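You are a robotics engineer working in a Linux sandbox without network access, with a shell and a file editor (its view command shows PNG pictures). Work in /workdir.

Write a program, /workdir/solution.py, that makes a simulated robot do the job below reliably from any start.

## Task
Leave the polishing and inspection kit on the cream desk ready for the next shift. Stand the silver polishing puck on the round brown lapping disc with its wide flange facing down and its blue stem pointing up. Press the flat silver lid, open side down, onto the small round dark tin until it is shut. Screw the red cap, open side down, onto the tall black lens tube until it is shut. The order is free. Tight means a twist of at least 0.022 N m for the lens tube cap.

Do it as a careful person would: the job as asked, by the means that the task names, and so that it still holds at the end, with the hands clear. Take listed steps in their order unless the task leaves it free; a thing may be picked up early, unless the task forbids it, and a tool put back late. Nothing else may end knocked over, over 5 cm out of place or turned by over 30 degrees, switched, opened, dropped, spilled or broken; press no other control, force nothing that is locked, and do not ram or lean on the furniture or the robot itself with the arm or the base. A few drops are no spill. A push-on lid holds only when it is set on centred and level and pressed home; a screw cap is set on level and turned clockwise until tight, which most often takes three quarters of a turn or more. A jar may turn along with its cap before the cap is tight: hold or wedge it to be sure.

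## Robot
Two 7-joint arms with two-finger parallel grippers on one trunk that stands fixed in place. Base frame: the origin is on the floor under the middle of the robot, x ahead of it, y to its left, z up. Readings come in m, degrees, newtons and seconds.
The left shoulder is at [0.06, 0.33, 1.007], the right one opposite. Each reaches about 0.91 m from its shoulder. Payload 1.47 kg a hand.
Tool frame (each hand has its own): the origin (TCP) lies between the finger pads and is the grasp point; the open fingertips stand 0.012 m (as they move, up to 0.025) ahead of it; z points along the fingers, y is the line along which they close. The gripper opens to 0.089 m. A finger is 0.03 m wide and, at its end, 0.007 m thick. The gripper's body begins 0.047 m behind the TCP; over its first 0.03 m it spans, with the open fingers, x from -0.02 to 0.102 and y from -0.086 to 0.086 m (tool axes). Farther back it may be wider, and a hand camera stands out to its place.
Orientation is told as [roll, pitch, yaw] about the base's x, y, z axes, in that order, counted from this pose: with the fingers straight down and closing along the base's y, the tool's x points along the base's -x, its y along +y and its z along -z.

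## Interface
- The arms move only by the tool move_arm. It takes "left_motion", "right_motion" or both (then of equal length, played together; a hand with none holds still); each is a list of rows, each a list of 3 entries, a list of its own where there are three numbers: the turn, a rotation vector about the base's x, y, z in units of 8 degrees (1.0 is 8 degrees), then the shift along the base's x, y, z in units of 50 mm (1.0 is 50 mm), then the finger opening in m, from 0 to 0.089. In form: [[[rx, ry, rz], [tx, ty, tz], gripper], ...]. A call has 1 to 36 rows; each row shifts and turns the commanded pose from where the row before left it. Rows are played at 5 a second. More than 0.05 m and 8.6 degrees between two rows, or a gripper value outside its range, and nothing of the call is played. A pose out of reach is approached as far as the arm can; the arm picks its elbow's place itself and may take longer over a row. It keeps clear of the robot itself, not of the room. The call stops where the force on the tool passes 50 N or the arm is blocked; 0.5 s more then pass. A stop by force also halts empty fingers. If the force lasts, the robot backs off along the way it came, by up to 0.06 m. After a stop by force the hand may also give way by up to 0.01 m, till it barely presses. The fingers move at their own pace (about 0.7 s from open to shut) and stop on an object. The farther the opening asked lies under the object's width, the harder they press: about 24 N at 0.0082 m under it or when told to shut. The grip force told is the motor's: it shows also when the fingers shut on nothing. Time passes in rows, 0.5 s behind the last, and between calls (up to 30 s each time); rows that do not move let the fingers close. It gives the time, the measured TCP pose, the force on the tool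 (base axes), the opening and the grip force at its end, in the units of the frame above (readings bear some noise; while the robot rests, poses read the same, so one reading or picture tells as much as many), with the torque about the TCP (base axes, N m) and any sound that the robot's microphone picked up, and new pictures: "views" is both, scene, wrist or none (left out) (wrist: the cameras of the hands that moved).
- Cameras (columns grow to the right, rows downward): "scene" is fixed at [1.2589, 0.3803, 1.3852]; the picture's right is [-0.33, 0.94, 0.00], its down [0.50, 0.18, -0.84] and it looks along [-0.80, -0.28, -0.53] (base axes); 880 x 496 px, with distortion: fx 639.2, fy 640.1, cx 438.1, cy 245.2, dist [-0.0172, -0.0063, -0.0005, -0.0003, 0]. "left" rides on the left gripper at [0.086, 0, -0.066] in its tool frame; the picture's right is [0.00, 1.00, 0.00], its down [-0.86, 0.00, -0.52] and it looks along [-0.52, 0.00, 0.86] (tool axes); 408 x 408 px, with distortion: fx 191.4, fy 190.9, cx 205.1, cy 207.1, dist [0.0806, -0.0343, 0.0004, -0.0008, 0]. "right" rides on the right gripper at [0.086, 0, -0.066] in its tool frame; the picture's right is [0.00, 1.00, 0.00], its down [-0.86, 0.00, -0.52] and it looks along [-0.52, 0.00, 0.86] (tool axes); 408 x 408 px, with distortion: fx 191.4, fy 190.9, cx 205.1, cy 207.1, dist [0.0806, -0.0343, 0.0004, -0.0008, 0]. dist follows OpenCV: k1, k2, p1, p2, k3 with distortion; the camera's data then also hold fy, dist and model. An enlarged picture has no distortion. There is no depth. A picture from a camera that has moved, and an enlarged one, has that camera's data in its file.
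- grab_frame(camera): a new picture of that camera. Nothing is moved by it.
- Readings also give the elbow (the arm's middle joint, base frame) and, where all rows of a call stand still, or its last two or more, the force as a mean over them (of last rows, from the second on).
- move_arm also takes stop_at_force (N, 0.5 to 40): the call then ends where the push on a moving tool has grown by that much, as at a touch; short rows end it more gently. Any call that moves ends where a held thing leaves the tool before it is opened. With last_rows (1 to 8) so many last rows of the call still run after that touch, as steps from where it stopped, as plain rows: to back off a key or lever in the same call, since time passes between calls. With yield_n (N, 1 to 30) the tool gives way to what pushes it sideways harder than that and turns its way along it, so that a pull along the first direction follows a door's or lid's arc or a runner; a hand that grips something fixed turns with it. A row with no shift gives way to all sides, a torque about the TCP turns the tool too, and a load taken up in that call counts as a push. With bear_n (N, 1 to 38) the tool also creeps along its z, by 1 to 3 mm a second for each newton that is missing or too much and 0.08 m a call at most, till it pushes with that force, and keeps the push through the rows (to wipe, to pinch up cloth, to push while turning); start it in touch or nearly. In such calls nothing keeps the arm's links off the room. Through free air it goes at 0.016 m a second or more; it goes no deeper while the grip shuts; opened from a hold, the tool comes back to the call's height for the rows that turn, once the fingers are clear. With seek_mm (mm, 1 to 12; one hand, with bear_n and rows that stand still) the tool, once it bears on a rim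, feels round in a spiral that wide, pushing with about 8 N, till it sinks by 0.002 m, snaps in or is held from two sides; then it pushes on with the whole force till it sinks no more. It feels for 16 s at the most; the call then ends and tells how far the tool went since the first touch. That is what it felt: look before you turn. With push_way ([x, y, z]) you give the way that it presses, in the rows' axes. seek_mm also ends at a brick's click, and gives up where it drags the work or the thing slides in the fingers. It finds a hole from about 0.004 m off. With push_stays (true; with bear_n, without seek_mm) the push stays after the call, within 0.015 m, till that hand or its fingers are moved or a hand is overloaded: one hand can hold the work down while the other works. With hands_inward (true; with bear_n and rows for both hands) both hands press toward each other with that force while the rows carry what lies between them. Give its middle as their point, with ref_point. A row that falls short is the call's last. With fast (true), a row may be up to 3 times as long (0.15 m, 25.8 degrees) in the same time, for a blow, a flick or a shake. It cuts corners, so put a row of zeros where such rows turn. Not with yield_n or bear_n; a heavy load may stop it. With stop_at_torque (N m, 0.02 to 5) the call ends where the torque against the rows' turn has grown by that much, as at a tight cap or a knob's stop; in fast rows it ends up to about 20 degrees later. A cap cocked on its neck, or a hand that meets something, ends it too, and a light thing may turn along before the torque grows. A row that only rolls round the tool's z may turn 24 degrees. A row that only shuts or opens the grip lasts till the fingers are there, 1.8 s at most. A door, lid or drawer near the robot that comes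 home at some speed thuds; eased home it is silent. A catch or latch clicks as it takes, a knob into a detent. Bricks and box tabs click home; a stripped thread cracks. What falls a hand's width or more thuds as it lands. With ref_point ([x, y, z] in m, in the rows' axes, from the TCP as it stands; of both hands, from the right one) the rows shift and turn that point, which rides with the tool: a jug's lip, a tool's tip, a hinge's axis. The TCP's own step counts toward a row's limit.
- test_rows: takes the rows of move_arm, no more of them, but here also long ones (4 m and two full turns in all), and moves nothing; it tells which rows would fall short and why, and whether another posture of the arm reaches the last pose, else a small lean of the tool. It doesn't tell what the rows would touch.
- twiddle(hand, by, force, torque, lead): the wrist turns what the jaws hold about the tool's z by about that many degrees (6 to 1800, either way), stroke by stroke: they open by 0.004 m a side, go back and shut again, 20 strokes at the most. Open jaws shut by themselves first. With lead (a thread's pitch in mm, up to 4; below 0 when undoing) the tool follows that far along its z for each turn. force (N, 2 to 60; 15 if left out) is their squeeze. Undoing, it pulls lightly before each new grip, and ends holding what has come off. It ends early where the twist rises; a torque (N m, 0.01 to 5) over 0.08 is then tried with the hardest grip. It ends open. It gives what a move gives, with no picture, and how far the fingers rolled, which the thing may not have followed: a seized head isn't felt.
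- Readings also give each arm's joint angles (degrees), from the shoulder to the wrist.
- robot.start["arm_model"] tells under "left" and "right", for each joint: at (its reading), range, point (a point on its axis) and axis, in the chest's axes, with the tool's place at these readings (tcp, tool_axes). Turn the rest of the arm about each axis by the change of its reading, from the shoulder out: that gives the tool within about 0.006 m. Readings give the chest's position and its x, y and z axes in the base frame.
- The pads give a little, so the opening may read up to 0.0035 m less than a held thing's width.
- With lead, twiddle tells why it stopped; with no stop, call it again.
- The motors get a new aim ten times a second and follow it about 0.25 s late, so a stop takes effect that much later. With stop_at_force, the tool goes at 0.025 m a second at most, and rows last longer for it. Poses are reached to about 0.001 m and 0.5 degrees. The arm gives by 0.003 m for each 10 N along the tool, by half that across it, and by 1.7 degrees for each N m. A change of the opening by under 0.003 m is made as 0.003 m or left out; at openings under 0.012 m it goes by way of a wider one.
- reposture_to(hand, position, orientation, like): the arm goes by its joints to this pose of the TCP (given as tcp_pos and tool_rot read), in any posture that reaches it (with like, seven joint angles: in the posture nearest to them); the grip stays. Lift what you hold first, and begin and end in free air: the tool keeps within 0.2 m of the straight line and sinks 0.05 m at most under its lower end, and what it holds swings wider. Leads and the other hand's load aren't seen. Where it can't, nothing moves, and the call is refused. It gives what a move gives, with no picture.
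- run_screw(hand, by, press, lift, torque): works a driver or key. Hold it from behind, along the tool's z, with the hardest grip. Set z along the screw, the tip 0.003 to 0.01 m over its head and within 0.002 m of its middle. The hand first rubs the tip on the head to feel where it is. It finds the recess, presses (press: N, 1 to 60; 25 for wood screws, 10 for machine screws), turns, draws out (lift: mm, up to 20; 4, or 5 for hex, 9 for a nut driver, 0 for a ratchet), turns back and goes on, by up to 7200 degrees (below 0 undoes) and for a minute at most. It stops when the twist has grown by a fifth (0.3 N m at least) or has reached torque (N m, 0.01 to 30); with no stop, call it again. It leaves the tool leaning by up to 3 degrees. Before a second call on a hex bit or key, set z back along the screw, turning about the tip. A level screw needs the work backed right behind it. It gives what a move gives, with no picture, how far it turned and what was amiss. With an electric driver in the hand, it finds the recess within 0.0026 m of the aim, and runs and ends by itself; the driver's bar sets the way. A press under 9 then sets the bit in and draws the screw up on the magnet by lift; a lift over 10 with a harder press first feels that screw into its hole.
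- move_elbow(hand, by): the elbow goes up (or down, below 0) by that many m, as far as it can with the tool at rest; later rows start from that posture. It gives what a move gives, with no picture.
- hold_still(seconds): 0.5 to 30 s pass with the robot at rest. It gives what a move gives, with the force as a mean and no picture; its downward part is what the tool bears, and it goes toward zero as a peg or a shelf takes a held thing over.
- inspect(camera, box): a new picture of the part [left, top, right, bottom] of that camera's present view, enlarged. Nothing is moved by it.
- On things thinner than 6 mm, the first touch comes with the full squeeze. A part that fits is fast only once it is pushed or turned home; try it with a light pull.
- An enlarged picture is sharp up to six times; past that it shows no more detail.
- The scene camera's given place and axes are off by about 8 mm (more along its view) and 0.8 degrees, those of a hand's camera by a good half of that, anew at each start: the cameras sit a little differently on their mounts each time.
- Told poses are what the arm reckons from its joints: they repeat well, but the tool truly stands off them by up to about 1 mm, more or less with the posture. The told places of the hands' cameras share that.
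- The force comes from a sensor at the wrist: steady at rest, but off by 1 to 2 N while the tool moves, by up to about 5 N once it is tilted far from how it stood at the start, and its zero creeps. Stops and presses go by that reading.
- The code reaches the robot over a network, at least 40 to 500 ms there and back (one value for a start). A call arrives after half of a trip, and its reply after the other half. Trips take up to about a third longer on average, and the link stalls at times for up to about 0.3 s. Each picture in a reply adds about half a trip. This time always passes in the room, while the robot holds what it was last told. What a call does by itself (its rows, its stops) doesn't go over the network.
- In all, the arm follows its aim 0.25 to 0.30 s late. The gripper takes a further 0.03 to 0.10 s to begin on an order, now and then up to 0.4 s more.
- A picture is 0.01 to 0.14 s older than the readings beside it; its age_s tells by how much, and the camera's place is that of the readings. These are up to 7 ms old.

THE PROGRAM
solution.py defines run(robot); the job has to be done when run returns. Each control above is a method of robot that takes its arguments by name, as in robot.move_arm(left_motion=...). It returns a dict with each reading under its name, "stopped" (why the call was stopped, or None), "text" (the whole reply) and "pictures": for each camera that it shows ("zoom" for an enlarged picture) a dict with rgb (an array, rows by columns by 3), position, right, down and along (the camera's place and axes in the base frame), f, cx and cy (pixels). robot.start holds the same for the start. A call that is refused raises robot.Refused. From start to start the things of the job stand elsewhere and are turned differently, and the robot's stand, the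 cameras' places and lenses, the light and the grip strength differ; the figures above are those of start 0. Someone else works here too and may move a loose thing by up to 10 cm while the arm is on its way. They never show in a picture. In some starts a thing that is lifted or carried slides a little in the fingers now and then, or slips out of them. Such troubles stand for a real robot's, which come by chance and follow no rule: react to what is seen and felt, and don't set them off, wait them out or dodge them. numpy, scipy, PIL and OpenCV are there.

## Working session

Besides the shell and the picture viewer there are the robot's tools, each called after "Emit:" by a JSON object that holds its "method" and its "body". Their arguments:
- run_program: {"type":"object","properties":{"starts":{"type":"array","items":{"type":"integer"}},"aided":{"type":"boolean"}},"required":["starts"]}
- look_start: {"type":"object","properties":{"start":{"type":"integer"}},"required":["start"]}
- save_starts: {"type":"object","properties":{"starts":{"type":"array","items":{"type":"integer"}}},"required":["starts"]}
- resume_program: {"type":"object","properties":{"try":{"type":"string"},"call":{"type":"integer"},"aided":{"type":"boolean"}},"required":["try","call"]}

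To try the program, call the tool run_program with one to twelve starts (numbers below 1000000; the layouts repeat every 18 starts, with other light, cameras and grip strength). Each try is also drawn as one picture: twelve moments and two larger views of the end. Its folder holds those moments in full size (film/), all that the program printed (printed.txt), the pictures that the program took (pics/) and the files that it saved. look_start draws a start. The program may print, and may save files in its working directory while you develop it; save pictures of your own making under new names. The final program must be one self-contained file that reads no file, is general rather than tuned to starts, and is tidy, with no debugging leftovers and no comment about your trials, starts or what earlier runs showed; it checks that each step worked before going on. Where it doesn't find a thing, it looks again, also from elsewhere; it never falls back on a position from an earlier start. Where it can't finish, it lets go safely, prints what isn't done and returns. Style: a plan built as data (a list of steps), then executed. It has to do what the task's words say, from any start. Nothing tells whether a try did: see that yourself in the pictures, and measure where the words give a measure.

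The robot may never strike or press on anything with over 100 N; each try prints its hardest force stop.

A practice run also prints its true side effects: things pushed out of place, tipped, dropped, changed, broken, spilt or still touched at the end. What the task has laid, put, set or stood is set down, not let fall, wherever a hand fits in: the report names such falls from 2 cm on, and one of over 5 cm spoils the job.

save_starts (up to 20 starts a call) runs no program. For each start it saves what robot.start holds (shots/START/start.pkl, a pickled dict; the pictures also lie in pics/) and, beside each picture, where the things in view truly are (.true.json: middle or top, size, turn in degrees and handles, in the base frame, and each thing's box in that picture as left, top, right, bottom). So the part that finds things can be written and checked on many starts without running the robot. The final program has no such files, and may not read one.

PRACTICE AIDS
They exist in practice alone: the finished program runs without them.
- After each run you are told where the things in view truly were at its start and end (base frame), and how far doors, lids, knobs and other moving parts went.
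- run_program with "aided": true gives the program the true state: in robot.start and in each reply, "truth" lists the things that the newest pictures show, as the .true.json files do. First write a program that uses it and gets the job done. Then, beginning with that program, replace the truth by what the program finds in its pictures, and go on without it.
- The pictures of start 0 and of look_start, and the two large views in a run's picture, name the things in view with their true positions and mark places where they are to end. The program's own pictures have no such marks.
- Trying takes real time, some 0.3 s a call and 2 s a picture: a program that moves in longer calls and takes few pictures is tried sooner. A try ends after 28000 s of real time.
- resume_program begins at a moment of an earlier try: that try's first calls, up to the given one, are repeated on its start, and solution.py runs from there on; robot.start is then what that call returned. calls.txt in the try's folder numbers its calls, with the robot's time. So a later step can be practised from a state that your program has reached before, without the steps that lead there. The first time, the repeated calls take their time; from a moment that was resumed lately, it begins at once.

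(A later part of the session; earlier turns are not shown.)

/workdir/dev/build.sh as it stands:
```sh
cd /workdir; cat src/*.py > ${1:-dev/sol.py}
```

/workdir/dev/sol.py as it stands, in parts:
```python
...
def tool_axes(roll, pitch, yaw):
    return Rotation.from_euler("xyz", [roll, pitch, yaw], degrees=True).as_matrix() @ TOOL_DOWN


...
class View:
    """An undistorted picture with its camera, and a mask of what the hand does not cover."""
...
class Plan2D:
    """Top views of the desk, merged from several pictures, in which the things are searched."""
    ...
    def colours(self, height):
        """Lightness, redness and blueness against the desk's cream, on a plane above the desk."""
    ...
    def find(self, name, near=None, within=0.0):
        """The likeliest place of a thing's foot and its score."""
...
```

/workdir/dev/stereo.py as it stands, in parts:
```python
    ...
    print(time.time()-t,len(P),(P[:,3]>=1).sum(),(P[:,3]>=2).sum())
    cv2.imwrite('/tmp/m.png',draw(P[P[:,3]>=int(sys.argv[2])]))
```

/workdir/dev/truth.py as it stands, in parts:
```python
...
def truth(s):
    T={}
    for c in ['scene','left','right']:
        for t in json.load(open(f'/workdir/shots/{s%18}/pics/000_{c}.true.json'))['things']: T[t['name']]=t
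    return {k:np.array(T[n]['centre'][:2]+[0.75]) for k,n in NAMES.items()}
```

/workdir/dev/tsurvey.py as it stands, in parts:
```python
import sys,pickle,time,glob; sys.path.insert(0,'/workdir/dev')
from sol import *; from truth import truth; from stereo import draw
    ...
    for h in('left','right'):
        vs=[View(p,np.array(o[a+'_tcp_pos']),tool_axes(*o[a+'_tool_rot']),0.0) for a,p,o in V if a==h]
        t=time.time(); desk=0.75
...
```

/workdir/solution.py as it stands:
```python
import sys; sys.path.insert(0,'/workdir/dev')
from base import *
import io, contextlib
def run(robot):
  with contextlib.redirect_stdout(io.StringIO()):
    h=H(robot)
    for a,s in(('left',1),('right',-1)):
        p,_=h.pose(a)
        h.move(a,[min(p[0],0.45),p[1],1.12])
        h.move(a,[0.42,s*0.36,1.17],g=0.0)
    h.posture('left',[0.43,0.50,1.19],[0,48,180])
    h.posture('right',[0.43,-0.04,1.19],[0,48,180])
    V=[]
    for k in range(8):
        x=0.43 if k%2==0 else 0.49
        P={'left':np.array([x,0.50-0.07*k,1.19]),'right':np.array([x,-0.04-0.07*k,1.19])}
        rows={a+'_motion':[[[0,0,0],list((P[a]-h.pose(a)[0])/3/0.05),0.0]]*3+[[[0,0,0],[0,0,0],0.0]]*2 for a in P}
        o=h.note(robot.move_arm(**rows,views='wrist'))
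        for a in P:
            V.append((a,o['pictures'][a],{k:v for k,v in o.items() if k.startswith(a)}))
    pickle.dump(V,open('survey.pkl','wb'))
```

View /tmp/cloud3.png

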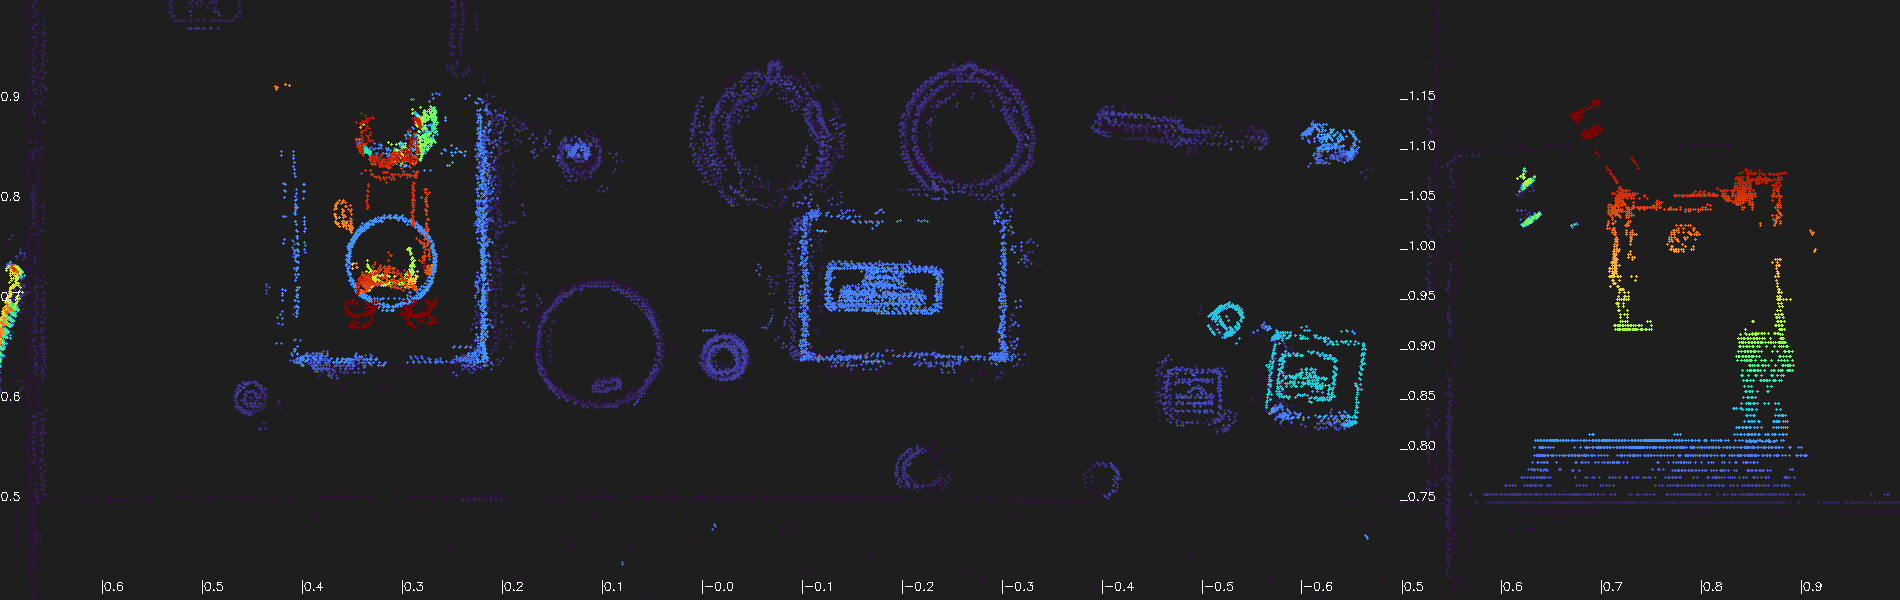

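```bash
cd /workdir
cat > /tmp/t.py <<'E'
import sys,pickle,time,glob; sys.path.insert(0,'/workdir/dev')
from sol import *; from truth import truth
np.set_printoptions(precision=2,suppress=True,linewidth=200)
rows=[]; prof={}
for f in sorted(glob.glob('runs/012_*/survey.pkl')):
    s=int(f.split('start')[1].split('/')[0]); T=truth(s); V=pickle.load(open(f,'rb')); row=[]
    for h in('left','right'):
        vs=[View(p,np.array(o[a+'_tcp_pos']),tool_axes(*o[a+'_tool_rot']),0.0) for a,p,o in V if a==h]
        pl=Plan2D(vs,0.75); d=pl.find('disc',T['disc'],0.03)[0]-T['disc']
        for n,hh in(('puck',0.04),('puck',0.005),('lid',0.005),('tin',0.016),('cap',0.012),('tube',0.1),('disc',0.004)):
            c=np.array(pl.colours(hh)); i,j=((T[n]+d)[:2]-pl.CORNER)/pl.CELL
            patch=np.array([cv2.getRectSubPix(a.astype(np.float32),(41,41),(j,i)) for a in c])
            r=np.hypot(*np.mgrid[-20:21,-20:21])*2
            prof.setdefault((n,hh),[]).append([[a[(r>=k)&(r<k+4)].mean() for k in range(0,36,4)] for a in patch])
            l,rd,b=patch; g=l-(rd/2+ (b+rd/2))/3; im=np.dstack([g+rd,g,b+g+rd/2])
            row.append(cv2.resize(np.clip(np.exp(im)*[190,175,140]-20,0,255).astype(np.uint8),(110,110)))
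    rows.append(np.hstack(row))
cv2.imwrite('/tmp/m.png',np.vstack(rows)[...,::-1])
for k,v in prof.items():
    v=np.array(v); print(k)
    for c,nm in enumerate(('light','red','blue')): print('  ',nm,np.median(v[:,c],0),'sd',v[:,c].std(0)[[0,3,4,6]])
E
python /tmp/t.py
```

```text
('puck', 0.04)
   light [-0.62 -0.6  -0.36 -0.2  -0.16 -0.15 -0.16 -0.16 -0.15] sd [0.1  0.09 0.09 0.08]
   red [-0.25 -0.18 -0.08 -0.04 -0.02 -0.02 -0.01 -0.    0.  ] sd [0.04 0.02 0.01 0.01]
   blue [0.58 0.45 0.25 0.13 0.07 0.05 0.03 0.02 0.01] sd [0.06 0.03 0.03 0.03]
('puck', 0.005)
   light [-0.89 -0.67 -0.48 -0.41 -0.38 -0.32 -0.22 -0.15 -0.12] sd [0.15 0.26 0.22 0.05]
   red [-0.14 -0.11 -0.09 -0.06 -0.04 -0.02 -0.01 -0.    0.  ] sd [0.05 0.02 0.02 0.01]
   blue [ 0.36  0.31  0.24  0.19  0.13  0.08  0.04  0.01 -0.01] sd [0.09 0.03 0.03 0.03]
('lid', 0.005)
   light [ 0.01  0.01  0.01  0.   -0.05 -0.1  -0.06 -0.05 -0.05] sd [0.12 0.13 0.14 0.14]
   red [-0.02 -0.02 -0.02 -0.02 -0.01  0.    0.01  0.01  0.01] sd [0.01 0.01 0.01 0.  ]
   blue [ 0.09  0.09  0.09  0.09  0.05  0.02 -0.01 -0.02 -0.03] sd [0.02 0.02 0.02 0.01]
('tin', 0.016)
   light [-0.12 -0.11 -0.14 -0.31 -0.55 -0.47 -0.24 -0.12 -0.08] sd [0.03 0.07 0.11 0.08]
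   red [ 0.   -0.   -0.    0.01  0.04  0.03  0.02  0.01  0.01] sd [0.01 0.01 0.01 0.01]
   blue [-0.11 -0.1  -0.08 -0.09 -0.13 -0.09 -0.04 -0.03 -0.03] sd [0.02 0.03 0.05 0.02]
('cap', 0.012)
   light [-0.72 -0.72 -0.7  -0.61 -0.45 -0.28 -0.13 -0.08 -0.05] sd [0.07 0.15 0.14 0.11]
   red [0.9  0.89 0.83 0.66 0.42 0.21 0.06 0.02 0.01] sd [0.07 0.13 0.09 0.05]
   blue [-0.41 -0.41 -0.4  -0.33 -0.22 -0.13 -0.05 -0.03 -0.03] sd [0.05 0.08 0.07 0.06]
('tube', 0.1)
   light [-2.04 -1.98 -1.79 -1.12 -0.59 -0.31 -0.25 -0.22 -0.2 ] sd [0.59 0.38 0.2  0.1 ]
   red [-0.09 -0.07 -0.02  0.    0.    0.01  0.01  0.01  0.01] sd [0.05 0.01 0.01 0.01]
   blue [ 0.32  0.28  0.18  0.07  0.03  0.   -0.01 -0.02 -0.01] sd [0.12 0.03 0.02 0.01]
('disc', 0.004)
   light [-0.62 -0.62 -0.61 -0.61 -0.61 -0.61 -0.61 -0.61 -0.61] sd [0.03 0.03 0.03 0.03]
   red [0.3  0.3  0.3  0.3  0.3  0.3  0.3  0.3  0.29] sd [0. 0. 0. 0.]
   blue [-0.28 -0.28 -0.28 -0.28 -0.27 -0.27 -0.27 -0.27 -0.26] sd [0.01 0.01 0.01 0.01]
```

View /tmp/m.png

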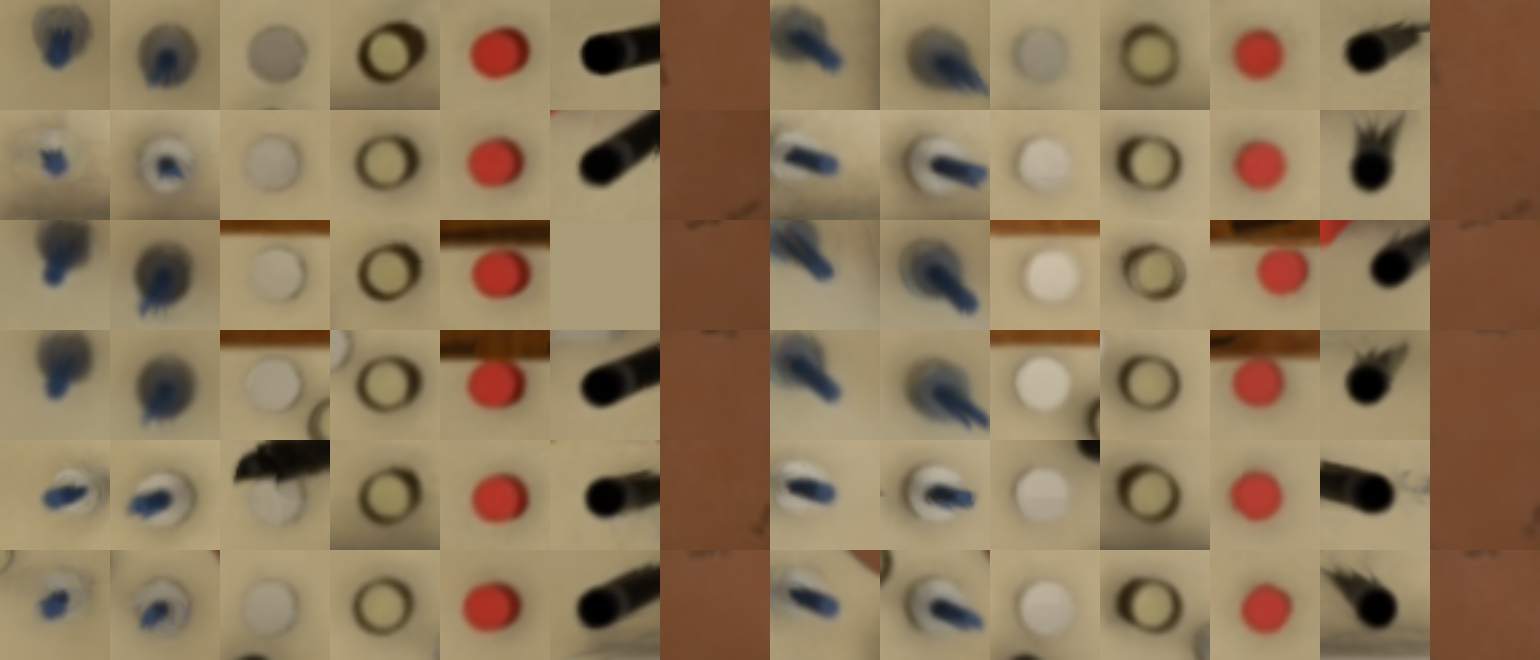

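```bash
cd /workdir; ls; ls dev src runs | head -80
```

```text
dev
pics
runs
shots
solution.py
src
start0
dev:
__pycache__
base.py
build.sh
kin.py
last.sh
mont.py
sol.py
stereo.py
truth.py
tsurvey.py

runs:
002_start0
004_start0
005_start0
006_start0
007_start3
008_start14
009_start8
010_start8
011_start2
012_start10
012_start14
012_start3
012_start6
012_start7
012_start9

src:
10_head.py
20_view.py
```

```bash
cd /workdir; cat src/10_head.py src/20_view.py
```

```text
"""Leaves the polishing and inspection kit ready: puck on the disc, tin shut, lens tube capped.

The hand cameras survey the desk, which gives the places of the six things and a map of what
else stands there. Each step of PLAN then picks a hand and a grip that reach and stay clear,
measures again from close by before every contact, and checks its own result.
Lengths are in metres and angles in degrees, in the robot's base frame unless said otherwise.
"""
import itertools
from dataclasses import dataclass

import cv2
import numpy as np
from scipy import ndimage
from scipy.optimize import least_squares
from scipy.spatial import cKDTree
from scipy.spatial.transform import Rotation

UP = np.array([0.0, 0.0, 1.0])
TOOL_DOWN = np.diag([-1.0, 1.0, -1.0])
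SIDES = {"left": 1, "right": -1}


class Trouble(Exception):
    """Something did not go as expected; the step has to look again and start over."""


@dataclass(frozen=True)
class Shape:
    """A round thing: stacked cylinders (radius, foot, top) and further edges (radius, height)."""
    cylinders: tuple
    rings: tuple = ()

    @property
    def radius(self):
        return max(c[0] for c in self.cylinders)

    @property
    def height(self):
        return max(c[2] for c in self.cylinders)


SHAPES = {
    "puck": Shape(((0.021, 0.0, 0.006), (0.007, 0.006, 0.043))),
    "disc": Shape(((0.06, 0.0, 0.004),)),
    "lid": Shape(((0.0203, 0.0, 0.004),), ((0.0192, 0.005),)),
    "tin": Shape(((0.0203, 0.0, 0.016),), ((0.0165, 0.016),)),
    "cap": Shape(((0.0174, 0.0, 0.012),)),
    "tube": Shape(((0.0145, 0.0, 0.1),)),
}


def turn(vector):
    """The rotation matrix of a rotation vector given in degrees."""
    return Rotation.from_rotvec(vector, degrees=True).as_matrix()


def tool_axes(roll, pitch, yaw):
    return Rotation.from_euler("xyz", [roll, pitch, yaw], degrees=True).as_matrix() @ TOOL_DOWN


def tip_ahead(gap):
    """How far the fingertips stand ahead of the TCP; they swing on links of 55 mm."""
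    return np.sqrt(0.055 ** 2 - (gap / 2 - 0.009) ** 2) - 0.03


def finger_boxes(gap):
    """Fingers, their links and the palm as (low corner, high corner) boxes in the tool frame."""
    tip, half = tip_ahead(gap), gap / 2
    knuckle = np.array([half + 0.014, tip - 0.039])
    corner = np.array([np.interp(gap, [0, 0.06, 0.089], v)
                       for v in ([0.053, 0.078, 0.087], [-0.036, -0.052, -0.064])])
    spans = [(half, half + 0.007, tip - 0.04, tip), (half, half + 0.0135, -0.047, tip - 0.0095)]
    for a, b in itertools.pairwise(np.linspace(knuckle, corner, 5)):
        spans.append((half, b[0], min(-0.047, b[1] - 0.022), a[1]))
    boxes = [((-0.016, y0, z0), (0.016, y1, z1)) for y0, y1, z0, z1 in spans]
    boxes += [((-0.016, -y1, z0), (0.016, -y0, z1)) for y0, y1, z0, z1 in spans]
    return np.array(boxes + [((-0.023, -0.052, -0.08), (0.031, 0.052, -0.047))])


# ---------------------------------------------------------------------------------- pictures

class View:
    """An undistorted picture with its camera, and a mask of what the hand does not cover."""

    def __init__(self, picture, tcp, axes, gap, mount=None):
        rgb, f = picture["rgb"], picture["f"]
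        self.K = np.array([[f, 0, picture["cx"]], [0, picture.get("fy", f), picture["cy"]], [0, 0, 1.0]])
        free = np.full(rgb.shape[:2], 255, np.uint8)
        if "dist" in picture:
            rgb, free = (cv2.undistort(a, self.K, np.array(picture["dist"], float)) for a in (rgb, free))
        self.log = np.log(rgb.astype(np.float32) + 20)
        u, _, vt = np.linalg.svd([picture["right"], picture["down"], picture["along"]])
        self.R, self.origin = u @ vt, np.array(picture["position"], float)
        if mount is not None:
            self.origin = self.origin + self.R.T @ mount[:3]
            self.R = turn(mount[3:]).T @ self.R
        self.tcp, self.axes = tcp, axes
        margin = 0.005 if mount is None else 0.0012
        for low, high in finger_boxes(gap):
            corners = np.array(list(itertools.product(*zip(low - margin, high + margin))))
            corners = tcp + corners @ axes.T
            corners = corners[(corners - self.origin) @ self.R[2] > 0.005]
            cv2.fillConvexPoly(free, cv2.convexHull(self.project(corners).astype(np.int32)), 0)
        self.free = free == 255

    def project(self, points):
        q = (np.asarray(points) - self.origin) @ (self.K @ self.R).T
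        return q[..., :2] / np.maximum(q[..., 2:], 1e-4)

    def plane(self, z):
        """The homography from (x, y) on the level plane at height z into the picture."""
        x0, y0, z0 = self.origin
        return self.K @ self.R @ np.array([[1, 0, -x0], [0, 1, -y0], [0, 0, z - z0]])

    def on_plane(self, pixels, z):
        rays = np.c_[pixels, np.ones(len(pixels))] @ np.linalg.inv(self.K @ self.R).T
        return self.origin + rays * ((z - self.origin[2]) / rays[:, 2])[:, None]


def edge_cloud(views):
    """The edges in pictures from one moving camera, as points in space (a sweep of level planes)."""
    features = []
    for view in views:
        log = cv2.GaussianBlur(view.log, (0, 0), 0.8)
        log = log - np.median(log[:len(log) // 2].reshape(-1, 3), 0)
        grey = log.mean(2)
        feature = np.dstack([grey, 2 * (log[..., 0] - log[..., 2]),
                             cv2.Sobel(grey, -1, 1, 0) / 2, cv2.Sobel(grey, -1, 0, 1) / 2])
        feature[~ndimage.binary_erosion(view.free, iterations=2)] = 9
        features.append(feature)
    eye = np.mean([view.origin[2] for view in views])
    heights = eye - 1 / np.linspace(1 / 0.68, 1 / 0.14, 200)
    patch = np.array(list(itertools.product((-2, 0, 2), repeat=2)))
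    clouds = []
    for view, feature in zip(views, features):
        slopes = (feature[..., 2:] * 1000).astype(np.int16)
        edges = cv2.Canny(slopes[..., 0].copy(), slopes[..., 1].copy(), 50, 90, L2gradient=True)
        pixels = np.argwhere((edges > 0) & ndimage.binary_erosion(view.free, iterations=6))[:, ::-1]
        pixels = pixels[(view.on_plane(pixels, heights[0])[:, 0] > 0.38) & (pixels.sum(1) % 2 == 0)]
        patches = pixels[:, None] + patch
        own = feature[patches[..., 1], patches[..., 0]]
        near = np.argsort([np.linalg.norm(v.origin - view.origin) for v in views])[1:5]
        cost = np.zeros((len(heights), len(near), len(pixels)), np.float32)
        for (k, z), (n, j) in itertools.product(enumerate(heights), enumerate(near)):
            there = cv2.perspectiveTransform(patches.astype(np.float32),
                                             views[j].plane(z) @ np.linalg.inv(view.plane(z)))
            other = cv2.remap(features[j], there, None, cv2.INTER_LINEAR, borderValue=(9, 9, 9, 9))
            cost[k, n] = np.minimum(cv2.absdiff(other, own), 0.5).reshape(len(pixels), -1).mean(1)
        cost = np.sort(cost, 1)[:, :2].mean(1)
        best = cost.argmin(0)
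        rival = np.where(abs(np.arange(len(heights))[:, None] - best) > 5, cost, 9).min(0)
        sure = (cost.min(0) < 0.75 * rival) & (best > 0) & (best < len(heights) - 1)
        clouds.append(view.on_plane(pixels[sure], heights[best[sure]]))
    trees = [cKDTree(cloud) for cloud in clouds]
    return np.vstack([cloud[sum(tree.query(cloud)[0] < 0.006 for tree in trees) >= 2] for cloud in clouds])


def desk_height(cloud):
    """The lowest level at which many edges lie."""
    levels = np.arange(cloud[:, 2].min(), cloud[:, 2].max(), 0.001)
    counts = np.array([np.sum(abs(cloud[:, 2] - z) < 0.005) for z in levels])
    return float(levels[counts.argmax()]) - 0.003


class Plan2D:
    """Top views of the desk, merged from several pictures, in which the things are searched."""
    CELL = 0.002
    CORNER = np.array([0.4, -0.76])
    SIZE = (310, 700)

    def __init__(self, views, desk):
        self.views, self.desk, self.levels = views, desk, {}
        self.cream = []
        for view in views:
            top = self._warp(view, 0.0)[::4, ::4].reshape(-1, 3)
            top = top[~np.isnan(top[:, 0])]
            pale = top[(top[:, 0] - top[:, 2] < 0.9) & (top[:, 0] - top[:, 1] < 0.35)]
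            pale = pale if len(pale) else view.log.reshape(-1, 3)
            self.cream.append(np.median(pale[pale[:, 1] >= np.percentile(pale[:, 1], 30)], 0))

    def _warp(self, view, height):
        cells = np.array([[0, self.CELL, self.CORNER[0]], [self.CELL, 0, self.CORNER[1]], [0, 0, 1]])
        matrix = view.plane(self.desk + height) @ cells
        log = np.where(view.free[..., None], view.log, np.nan).astype(np.float32)
        top = cv2.warpPerspective(log, matrix, self.SIZE[::-1], borderValue=(np.nan,) * 3,
                                  flags=cv2.INTER_LINEAR | cv2.WARP_INVERSE_MAP)
        rows, columns = np.ogrid[:self.SIZE[0], :self.SIZE[1]]
        top[matrix[2, 0] * columns + matrix[2, 1] * rows + matrix[2, 2] < 0.02] = np.nan
        return top

    def colours(self, height):
        """Lightness, redness and blueness against the desk's cream, on a plane above the desk."""
        if height not in self.levels:
            tops = np.sort([self._warp(v, height) - c for v, c in zip(self.views, self.cream)], 0)
            count = (~np.isnan(tops)).sum(0, keepdims=True)
            middle = sum(np.take_along_axis(tops, np.maximum(count - k, 0) // 2, 0)[0] for k in (0, 1)) / 2
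            red, green, blue = np.nan_to_num(middle).transpose(2, 0, 1)
            self.levels[height] = ((red + green + blue) / 3, red - green, blue - (red + green) / 2)
        return self.levels[height]

    def _sectors(self, image, inner, outer, count=8):
        """The means of an image over the sectors of a ring round each cell."""
        reach = int(outer / self.CELL) + 1
        x, y = np.mgrid[-reach:reach + 1, -reach:reach + 1] * self.CELL
        ring = (np.hypot(x, y) >= inner) & (np.hypot(x, y) <= outer)
        sector = (np.arctan2(y, x) / (2 * np.pi) * count).round() % count
        kernels = [(ring & (sector == k)).astype(np.float32) for k in range(count)]
        return np.array([cv2.filter2D(image.astype(np.float32), -1, k / k.sum()) for k in kernels])

    def _spot(self, image, inside, outside, spare=1):
        """By how much a round patch outdoes its surroundings in all but `spare` directions."""
        return np.sort(self._sectors(image, *inside) - self._sectors(image, *outside), 0)[spare]

    def score(self, name):
        """About 1 where the thing stands, about 0 elsewhere."""
        def ramp(value, low, high):
            return np.clip((value - low) / (high - low), 0, 1)

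        def core(image, radius):
            return self._sectors(image, 0, radius, 1)[0]

        if name == "cap":
            return self._spot(ramp(self.colours(0.012)[1], 0.5, 0.8), (0.004, 0.014), (0.022, 0.028))
        if name == "disc":
            light, red, blue = self.colours(0.004)
            brown = ramp(red, 0.12, 0.24) * ramp(-red, -0.8, -0.65) * ramp(blue, -0.45, -0.3)
            return self._spot(brown, (0.035, 0.056), (0.064, 0.074), 2)
        if name == "tube":
            dark = [ramp(-self.colours(h)[0], 0.7, 1.1) for h in (0.1, 0.05, 0.004)]
            top = self._spot(dark[0], (0.003, 0.012), (0.019, 0.024), 3)
            return np.minimum.reduce([top, core(dark[1], 0.009), core(dark[2], 0.009)])
        if name == "tin":
            dark = ramp(-self.colours(0.016)[0], 0.15, 0.7)
            rim = self._spot(dark, (0.016, 0.021), (0.027, 0.033), 3)
            wall = np.sort(self._sectors(dark, 0.016, 0.021), 0)[0]
            return np.minimum(rim, wall) * ramp(-core(self.colours(0.012)[0], 0.007), -0.9, -0.6)
        stem = self._spot(ramp(self.colours(0.04)[2], 0.5, 0.9), (0.001, 0.005), (0.012, 0.017), 2)
        light, red, blue = self.colours(0.005)
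        silver = ramp(blue, -0.05, 0.25) * ramp(-red, -0.3, -0.2)
        flat = self._spot(silver, (0.011, 0.018), (0.024, 0.029)) / 0.5
        if name == "puck":
            return np.minimum(stem, ramp(flat, -0.2, 0.4))
        bare = ramp(-core(blue, 0.007), -0.6, -0.45) * ramp(core(light, 0.012), -1.0, -0.8)
        return np.minimum(flat * bare, 1.5)

    def find(self, name, near=None, within=0.0):
        """The likeliest place of a thing's foot and its score."""
        score = cv2.GaussianBlur(self.score(name), (0, 0), 1.0)
        if near is not None:
            cells = self.CORNER + np.indices(self.SIZE).transpose(1, 2, 0) * self.CELL
            score[np.linalg.norm(cells - near[:2], axis=2) > within] = 0
        best = np.unravel_index(score.argmax(), score.shape)
        patches, _ = ndimage.label(score >= 0.85 * score[best])
        middle = np.argwhere(patches == patches[best]).mean(0)
        return np.append(self.CORNER + middle * self.CELL, self.desk), float(score[best])
```

```bash
cd /workdir; cat dev/base.py dev/kin.py dev/tsurvey.py dev/truth.py dev/build.sh solution.py; nproc; free -g
```

```text
import numpy as np, pickle, os, sys, time
from scipy.spatial.transform import Rotation as Rot
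R0=np.diag([-1.,1,-1])
def rot(rpy): return Rot.from_euler('xyz',rpy,degrees=True).as_matrix()@R0
class H:
    def __init__(s,robot):
        s.r=robot; s.last=robot.start; s.log=[]
        s.grip={h:robot.start[h+'_finger_gap'] for h in('left','right')}
        s.grip={h:min(g,0.089) for h,g in s.grip.items()}
        s.truth={}; s.note(robot.start)
    def note(s,o):
        if 'left_tcp_pos' in o: s.last=o
        for t in o.get('truth',[]) or []: s.truth[t['name']]=t
        return o
    def pose(s,h): return np.array(s.last[h+'_tcp_pos']),rot(s.last[h+'_tool_rot'])
    def move(s,h,p=None,rpy=None,g=None,step=0.04,turn=None,n=None,hold=0,**kw):
        p0,Ra=s.pose(h)
        d=np.zeros(3) if p is None else np.array(p)-p0
        w=np.zeros(3) if rpy is None else Rot.from_matrix(rot(rpy)@Ra.T).as_rotvec(degrees=True)
        if turn is not None: w=np.array([0,0,turn],float)
        if g is not None: s.grip[h]=g
        n=n or max(1,int(np.ceil(max(np.linalg.norm(d)/step,np.linalg.norm(w)/8))))
        rows=[[list(w/n/8),list(d/n/0.05),s.grip[h]]]*n+[[[0,0,0],[0,0,0],s.grip[h]]]*hold
        while rows:
            o=s.note(s.r.move_arm(**{h+'_motion':rows[:36]},**kw)); rows=rows[36:]
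            if o['stopped']: break
        s.show(h,o)
        return o
    def show(s,h,o):
        print(h[0],o['clock'],o[h+'_tcp_pos'],o[h+'_tool_rot'],'F',o[h+'_ft_force'],'T',o[h+'_wrist_torque'],'gap',o[h+'_finger_gap'],o[h+'_grip_force'],'j7',o[h+'_joint angles'][6],(o['stopped'] or '')[:90],[l[:150] for l in o['text'].split('\n') if not l.startswith(('left','right','chest','clock','stop'))])
    def posture(s,h,p,rpy):
        from kin import Kin
        k=Kin(s.r.start,h)
        q,e=k.ik(np.array(p),rot(rpy),np.radians([20,10,0,90,0,70,0]),0)
        o=s.note(s.r.reposture_to(hand=h,position=list(p),orientation=list(rpy),like=np.degrees(q).tolist()))
        s.show(h,o); print(np.degrees(q).round(0),o[h+'_joint angles']); return o
    def zoom(s,cam,p,half=40):
        pic=s.note(s.r.grab_frame(camera=cam))['pictures'][cam]
        d=np.array(p)-pic['position']; z=d@pic['along']; u,v=pic['cx']+pic['f']*(d@pic['right'])/z, pic['cy']+pic['f']*(d@pic['down'])/z
        return s.note(s.r.inspect(camera=cam,box=[int(u-half),int(v-half),int(u+half),int(v+half)]))
    def tr(s,*names):
        print('   TRUE',[(n.split()[-1],s.truth[n]['centre'],s.truth[n]['yaw'],s.truth[n]['tilt'],s.truth[n]['foot_top_z']) for n in names])
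    def tr_old(s,*names):
        for n in names: print('   TRUE',s.truth[n])
import numpy as np
from scipy.spatial.transform import Rotation as Rot
def rodr(a,t):
    K=np.array([[0,-a[2],a[1]],[a[2],0,-a[0]],[-a[1],a[0],0]]); return np.eye(3)+np.sin(t)*K+(1-np.cos(t))*K@K
class Kin:
    def __init__(s,start,h):
        m=start['arm_model'][h]; C=np.array(start['chest axes']).T; c=np.array(start['chest position'])
        s.at=np.radians(m['at']); s.lim=np.radians(m['range'])
        s.pt=np.array(m['point'])@C.T+c; s.ax=np.array(m['axis'])@C.T; s.ax/=np.linalg.norm(s.ax,axis=1)[:,None]
        s.tcp=C@np.array(m['tcp'])+c; s.R=C@np.array(m['tool_axes']).T
    def fk(s,q):
        R=np.eye(3); t=np.zeros(3); P=[];A=[]
        for i in range(7):
            P.append(R@s.pt[i]+t); A.append(R@s.ax[i])
            Q=rodr(s.ax[i],q[i]-s.at[i]); t=t+R@(s.pt[i]-Q@s.pt[i]); R=R@Q
        return R@s.tcp+t,R@s.R,np.array(P),np.array(A)
    def ik(s,p,R,q,pref=None,it=100):
        q=np.array(q,float)
        for k in range(it):
            x,Q,P,A=s.fk(q)
            e=np.r_[p-x,0.3*Rot.from_matrix(R@Q.T).as_rotvec()]
            J=np.vstack([np.cross(A,x-P).T,0.3*A.T])
            Ji=J.T@np.linalg.inv(J@J.T+1e-4*np.eye(6))
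            d=Ji@e
            if pref is not None and k<it-10:
                g=np.zeros(7); g[2]=pref-q[2]
                d+=(np.eye(7)-Ji@J)@g*0.5
            d*=min(1,0.3/max(1e-9,abs(d).max()))
            q=np.clip(q+d,s.lim[:,0],s.lim[:,1])
        return q,np.linalg.norm(e)
import sys,pickle,time,glob; sys.path.insert(0,'/workdir/dev')
from sol import *; from truth import truth; from stereo import draw
np.set_printoptions(precision=1,suppress=True)
for f in sys.argv[2:]:
    s=int(f.split('start')[1].split('/')[0]); T=truth(s)
    V=pickle.load(open(f,'rb')); out=[]; P=[]
    for h in('left','right'):
        vs=[View(p,np.array(o[a+'_tcp_pos']),tool_axes(*o[a+'_tool_rot']),0.0) for a,p,o in V if a==h]
        t=time.time(); desk=0.75
        if sys.argv[1]=='c': c=edge_cloud(vs); desk=desk_height(c); P.append(c)
        t1=time.time(); pl=Plan2D(vs,desk); line=f'{s:2d} {h[0]} desk {desk:.3f}'
        for n in T:
            sc=cv2.GaussianBlur(pl.score(n),(0,0),1.0); p,q=pl.find(n,T[n],0.025)
            cells=pl.CORNER+np.indices(pl.SIZE).transpose(1,2,0)*pl.CELL
            sc[np.linalg.norm(cells-T[n][:2],axis=2)<SHAPES[n].radius+0.015]=0
            k=np.unravel_index(sc.argmax(),sc.shape)
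            line+=f' | {n} {q:.2f} e{np.linalg.norm((p-T[n])[:2])*1000:.0f} 2nd {sc.max():.2f}'+(f'@{cells[k][0]:.2f},{cells[k][1]:.2f}' if sc.max()>0.2 else '')
        print(line,f'{t1-t:.0f}s {time.time()-t1:.0f}s')
    if P: cv2.imwrite(f'/tmp/cloud{s}.png',draw(np.vstack(P))); np.save(f'/tmp/cloud{s}.npy',np.vstack(P))
import json,numpy as np
NAMES={'puck':'polishing puck','disc':'lapping disc','tin':'gel tin','lid':'gel tin lid','tube':'extra long lens tube','cap':'lens tube cap'}
def truth(s):
    T={}
    for c in ['scene','left','right']:
        for t in json.load(open(f'/workdir/shots/{s%18}/pics/000_{c}.true.json'))['things']: T[t['name']]=t
    return {k:np.array(T[n]['centre'][:2]+[0.75]) for k,n in NAMES.items()}
cd /workdir; cat src/*.py > ${1:-dev/sol.py}
import sys; sys.path.insert(0,'/workdir/dev')
from base import *
import io, contextlib
def run(robot):
  with contextlib.redirect_stdout(io.StringIO()):
    h=H(robot)
    for a,s in(('left',1),('right',-1)):
        p,_=h.pose(a)
        h.move(a,[min(p[0],0.45),p[1],1.12])
        h.move(a,[0.42,s*0.36,1.17],g=0.0)
    h.posture('left',[0.43,0.50,1.19],[0,48,180])
    h.posture('right',[0.43,-0.04,1.19],[0,48,180])
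    V=[]
    for k in range(8):
        x=0.43 if k%2==0 else 0.49
        P={'left':np.array([x,0.50-0.07*k,1.19]),'right':np.array([x,-0.04-0.07*k,1.19])}
        rows={a+'_motion':[[[0,0,0],list((P[a]-h.pose(a)[0])/3/0.05),0.0]]*3+[[[0,0,0],[0,0,0],0.0]]*2 for a in P}
        o=h.note(robot.move_arm(**rows,views='wrist'))
        for a in P:
            V.append((a,o['pictures'][a],{k:v for k,v in o.items() if k.startswith(a)}))
    pickle.dump(V,open('survey.pkl','wb'))
2
               total        used        free      shared  buff/cache   available
Mem:               3           0           3           0           0           3
Swap:              0           0           0
```

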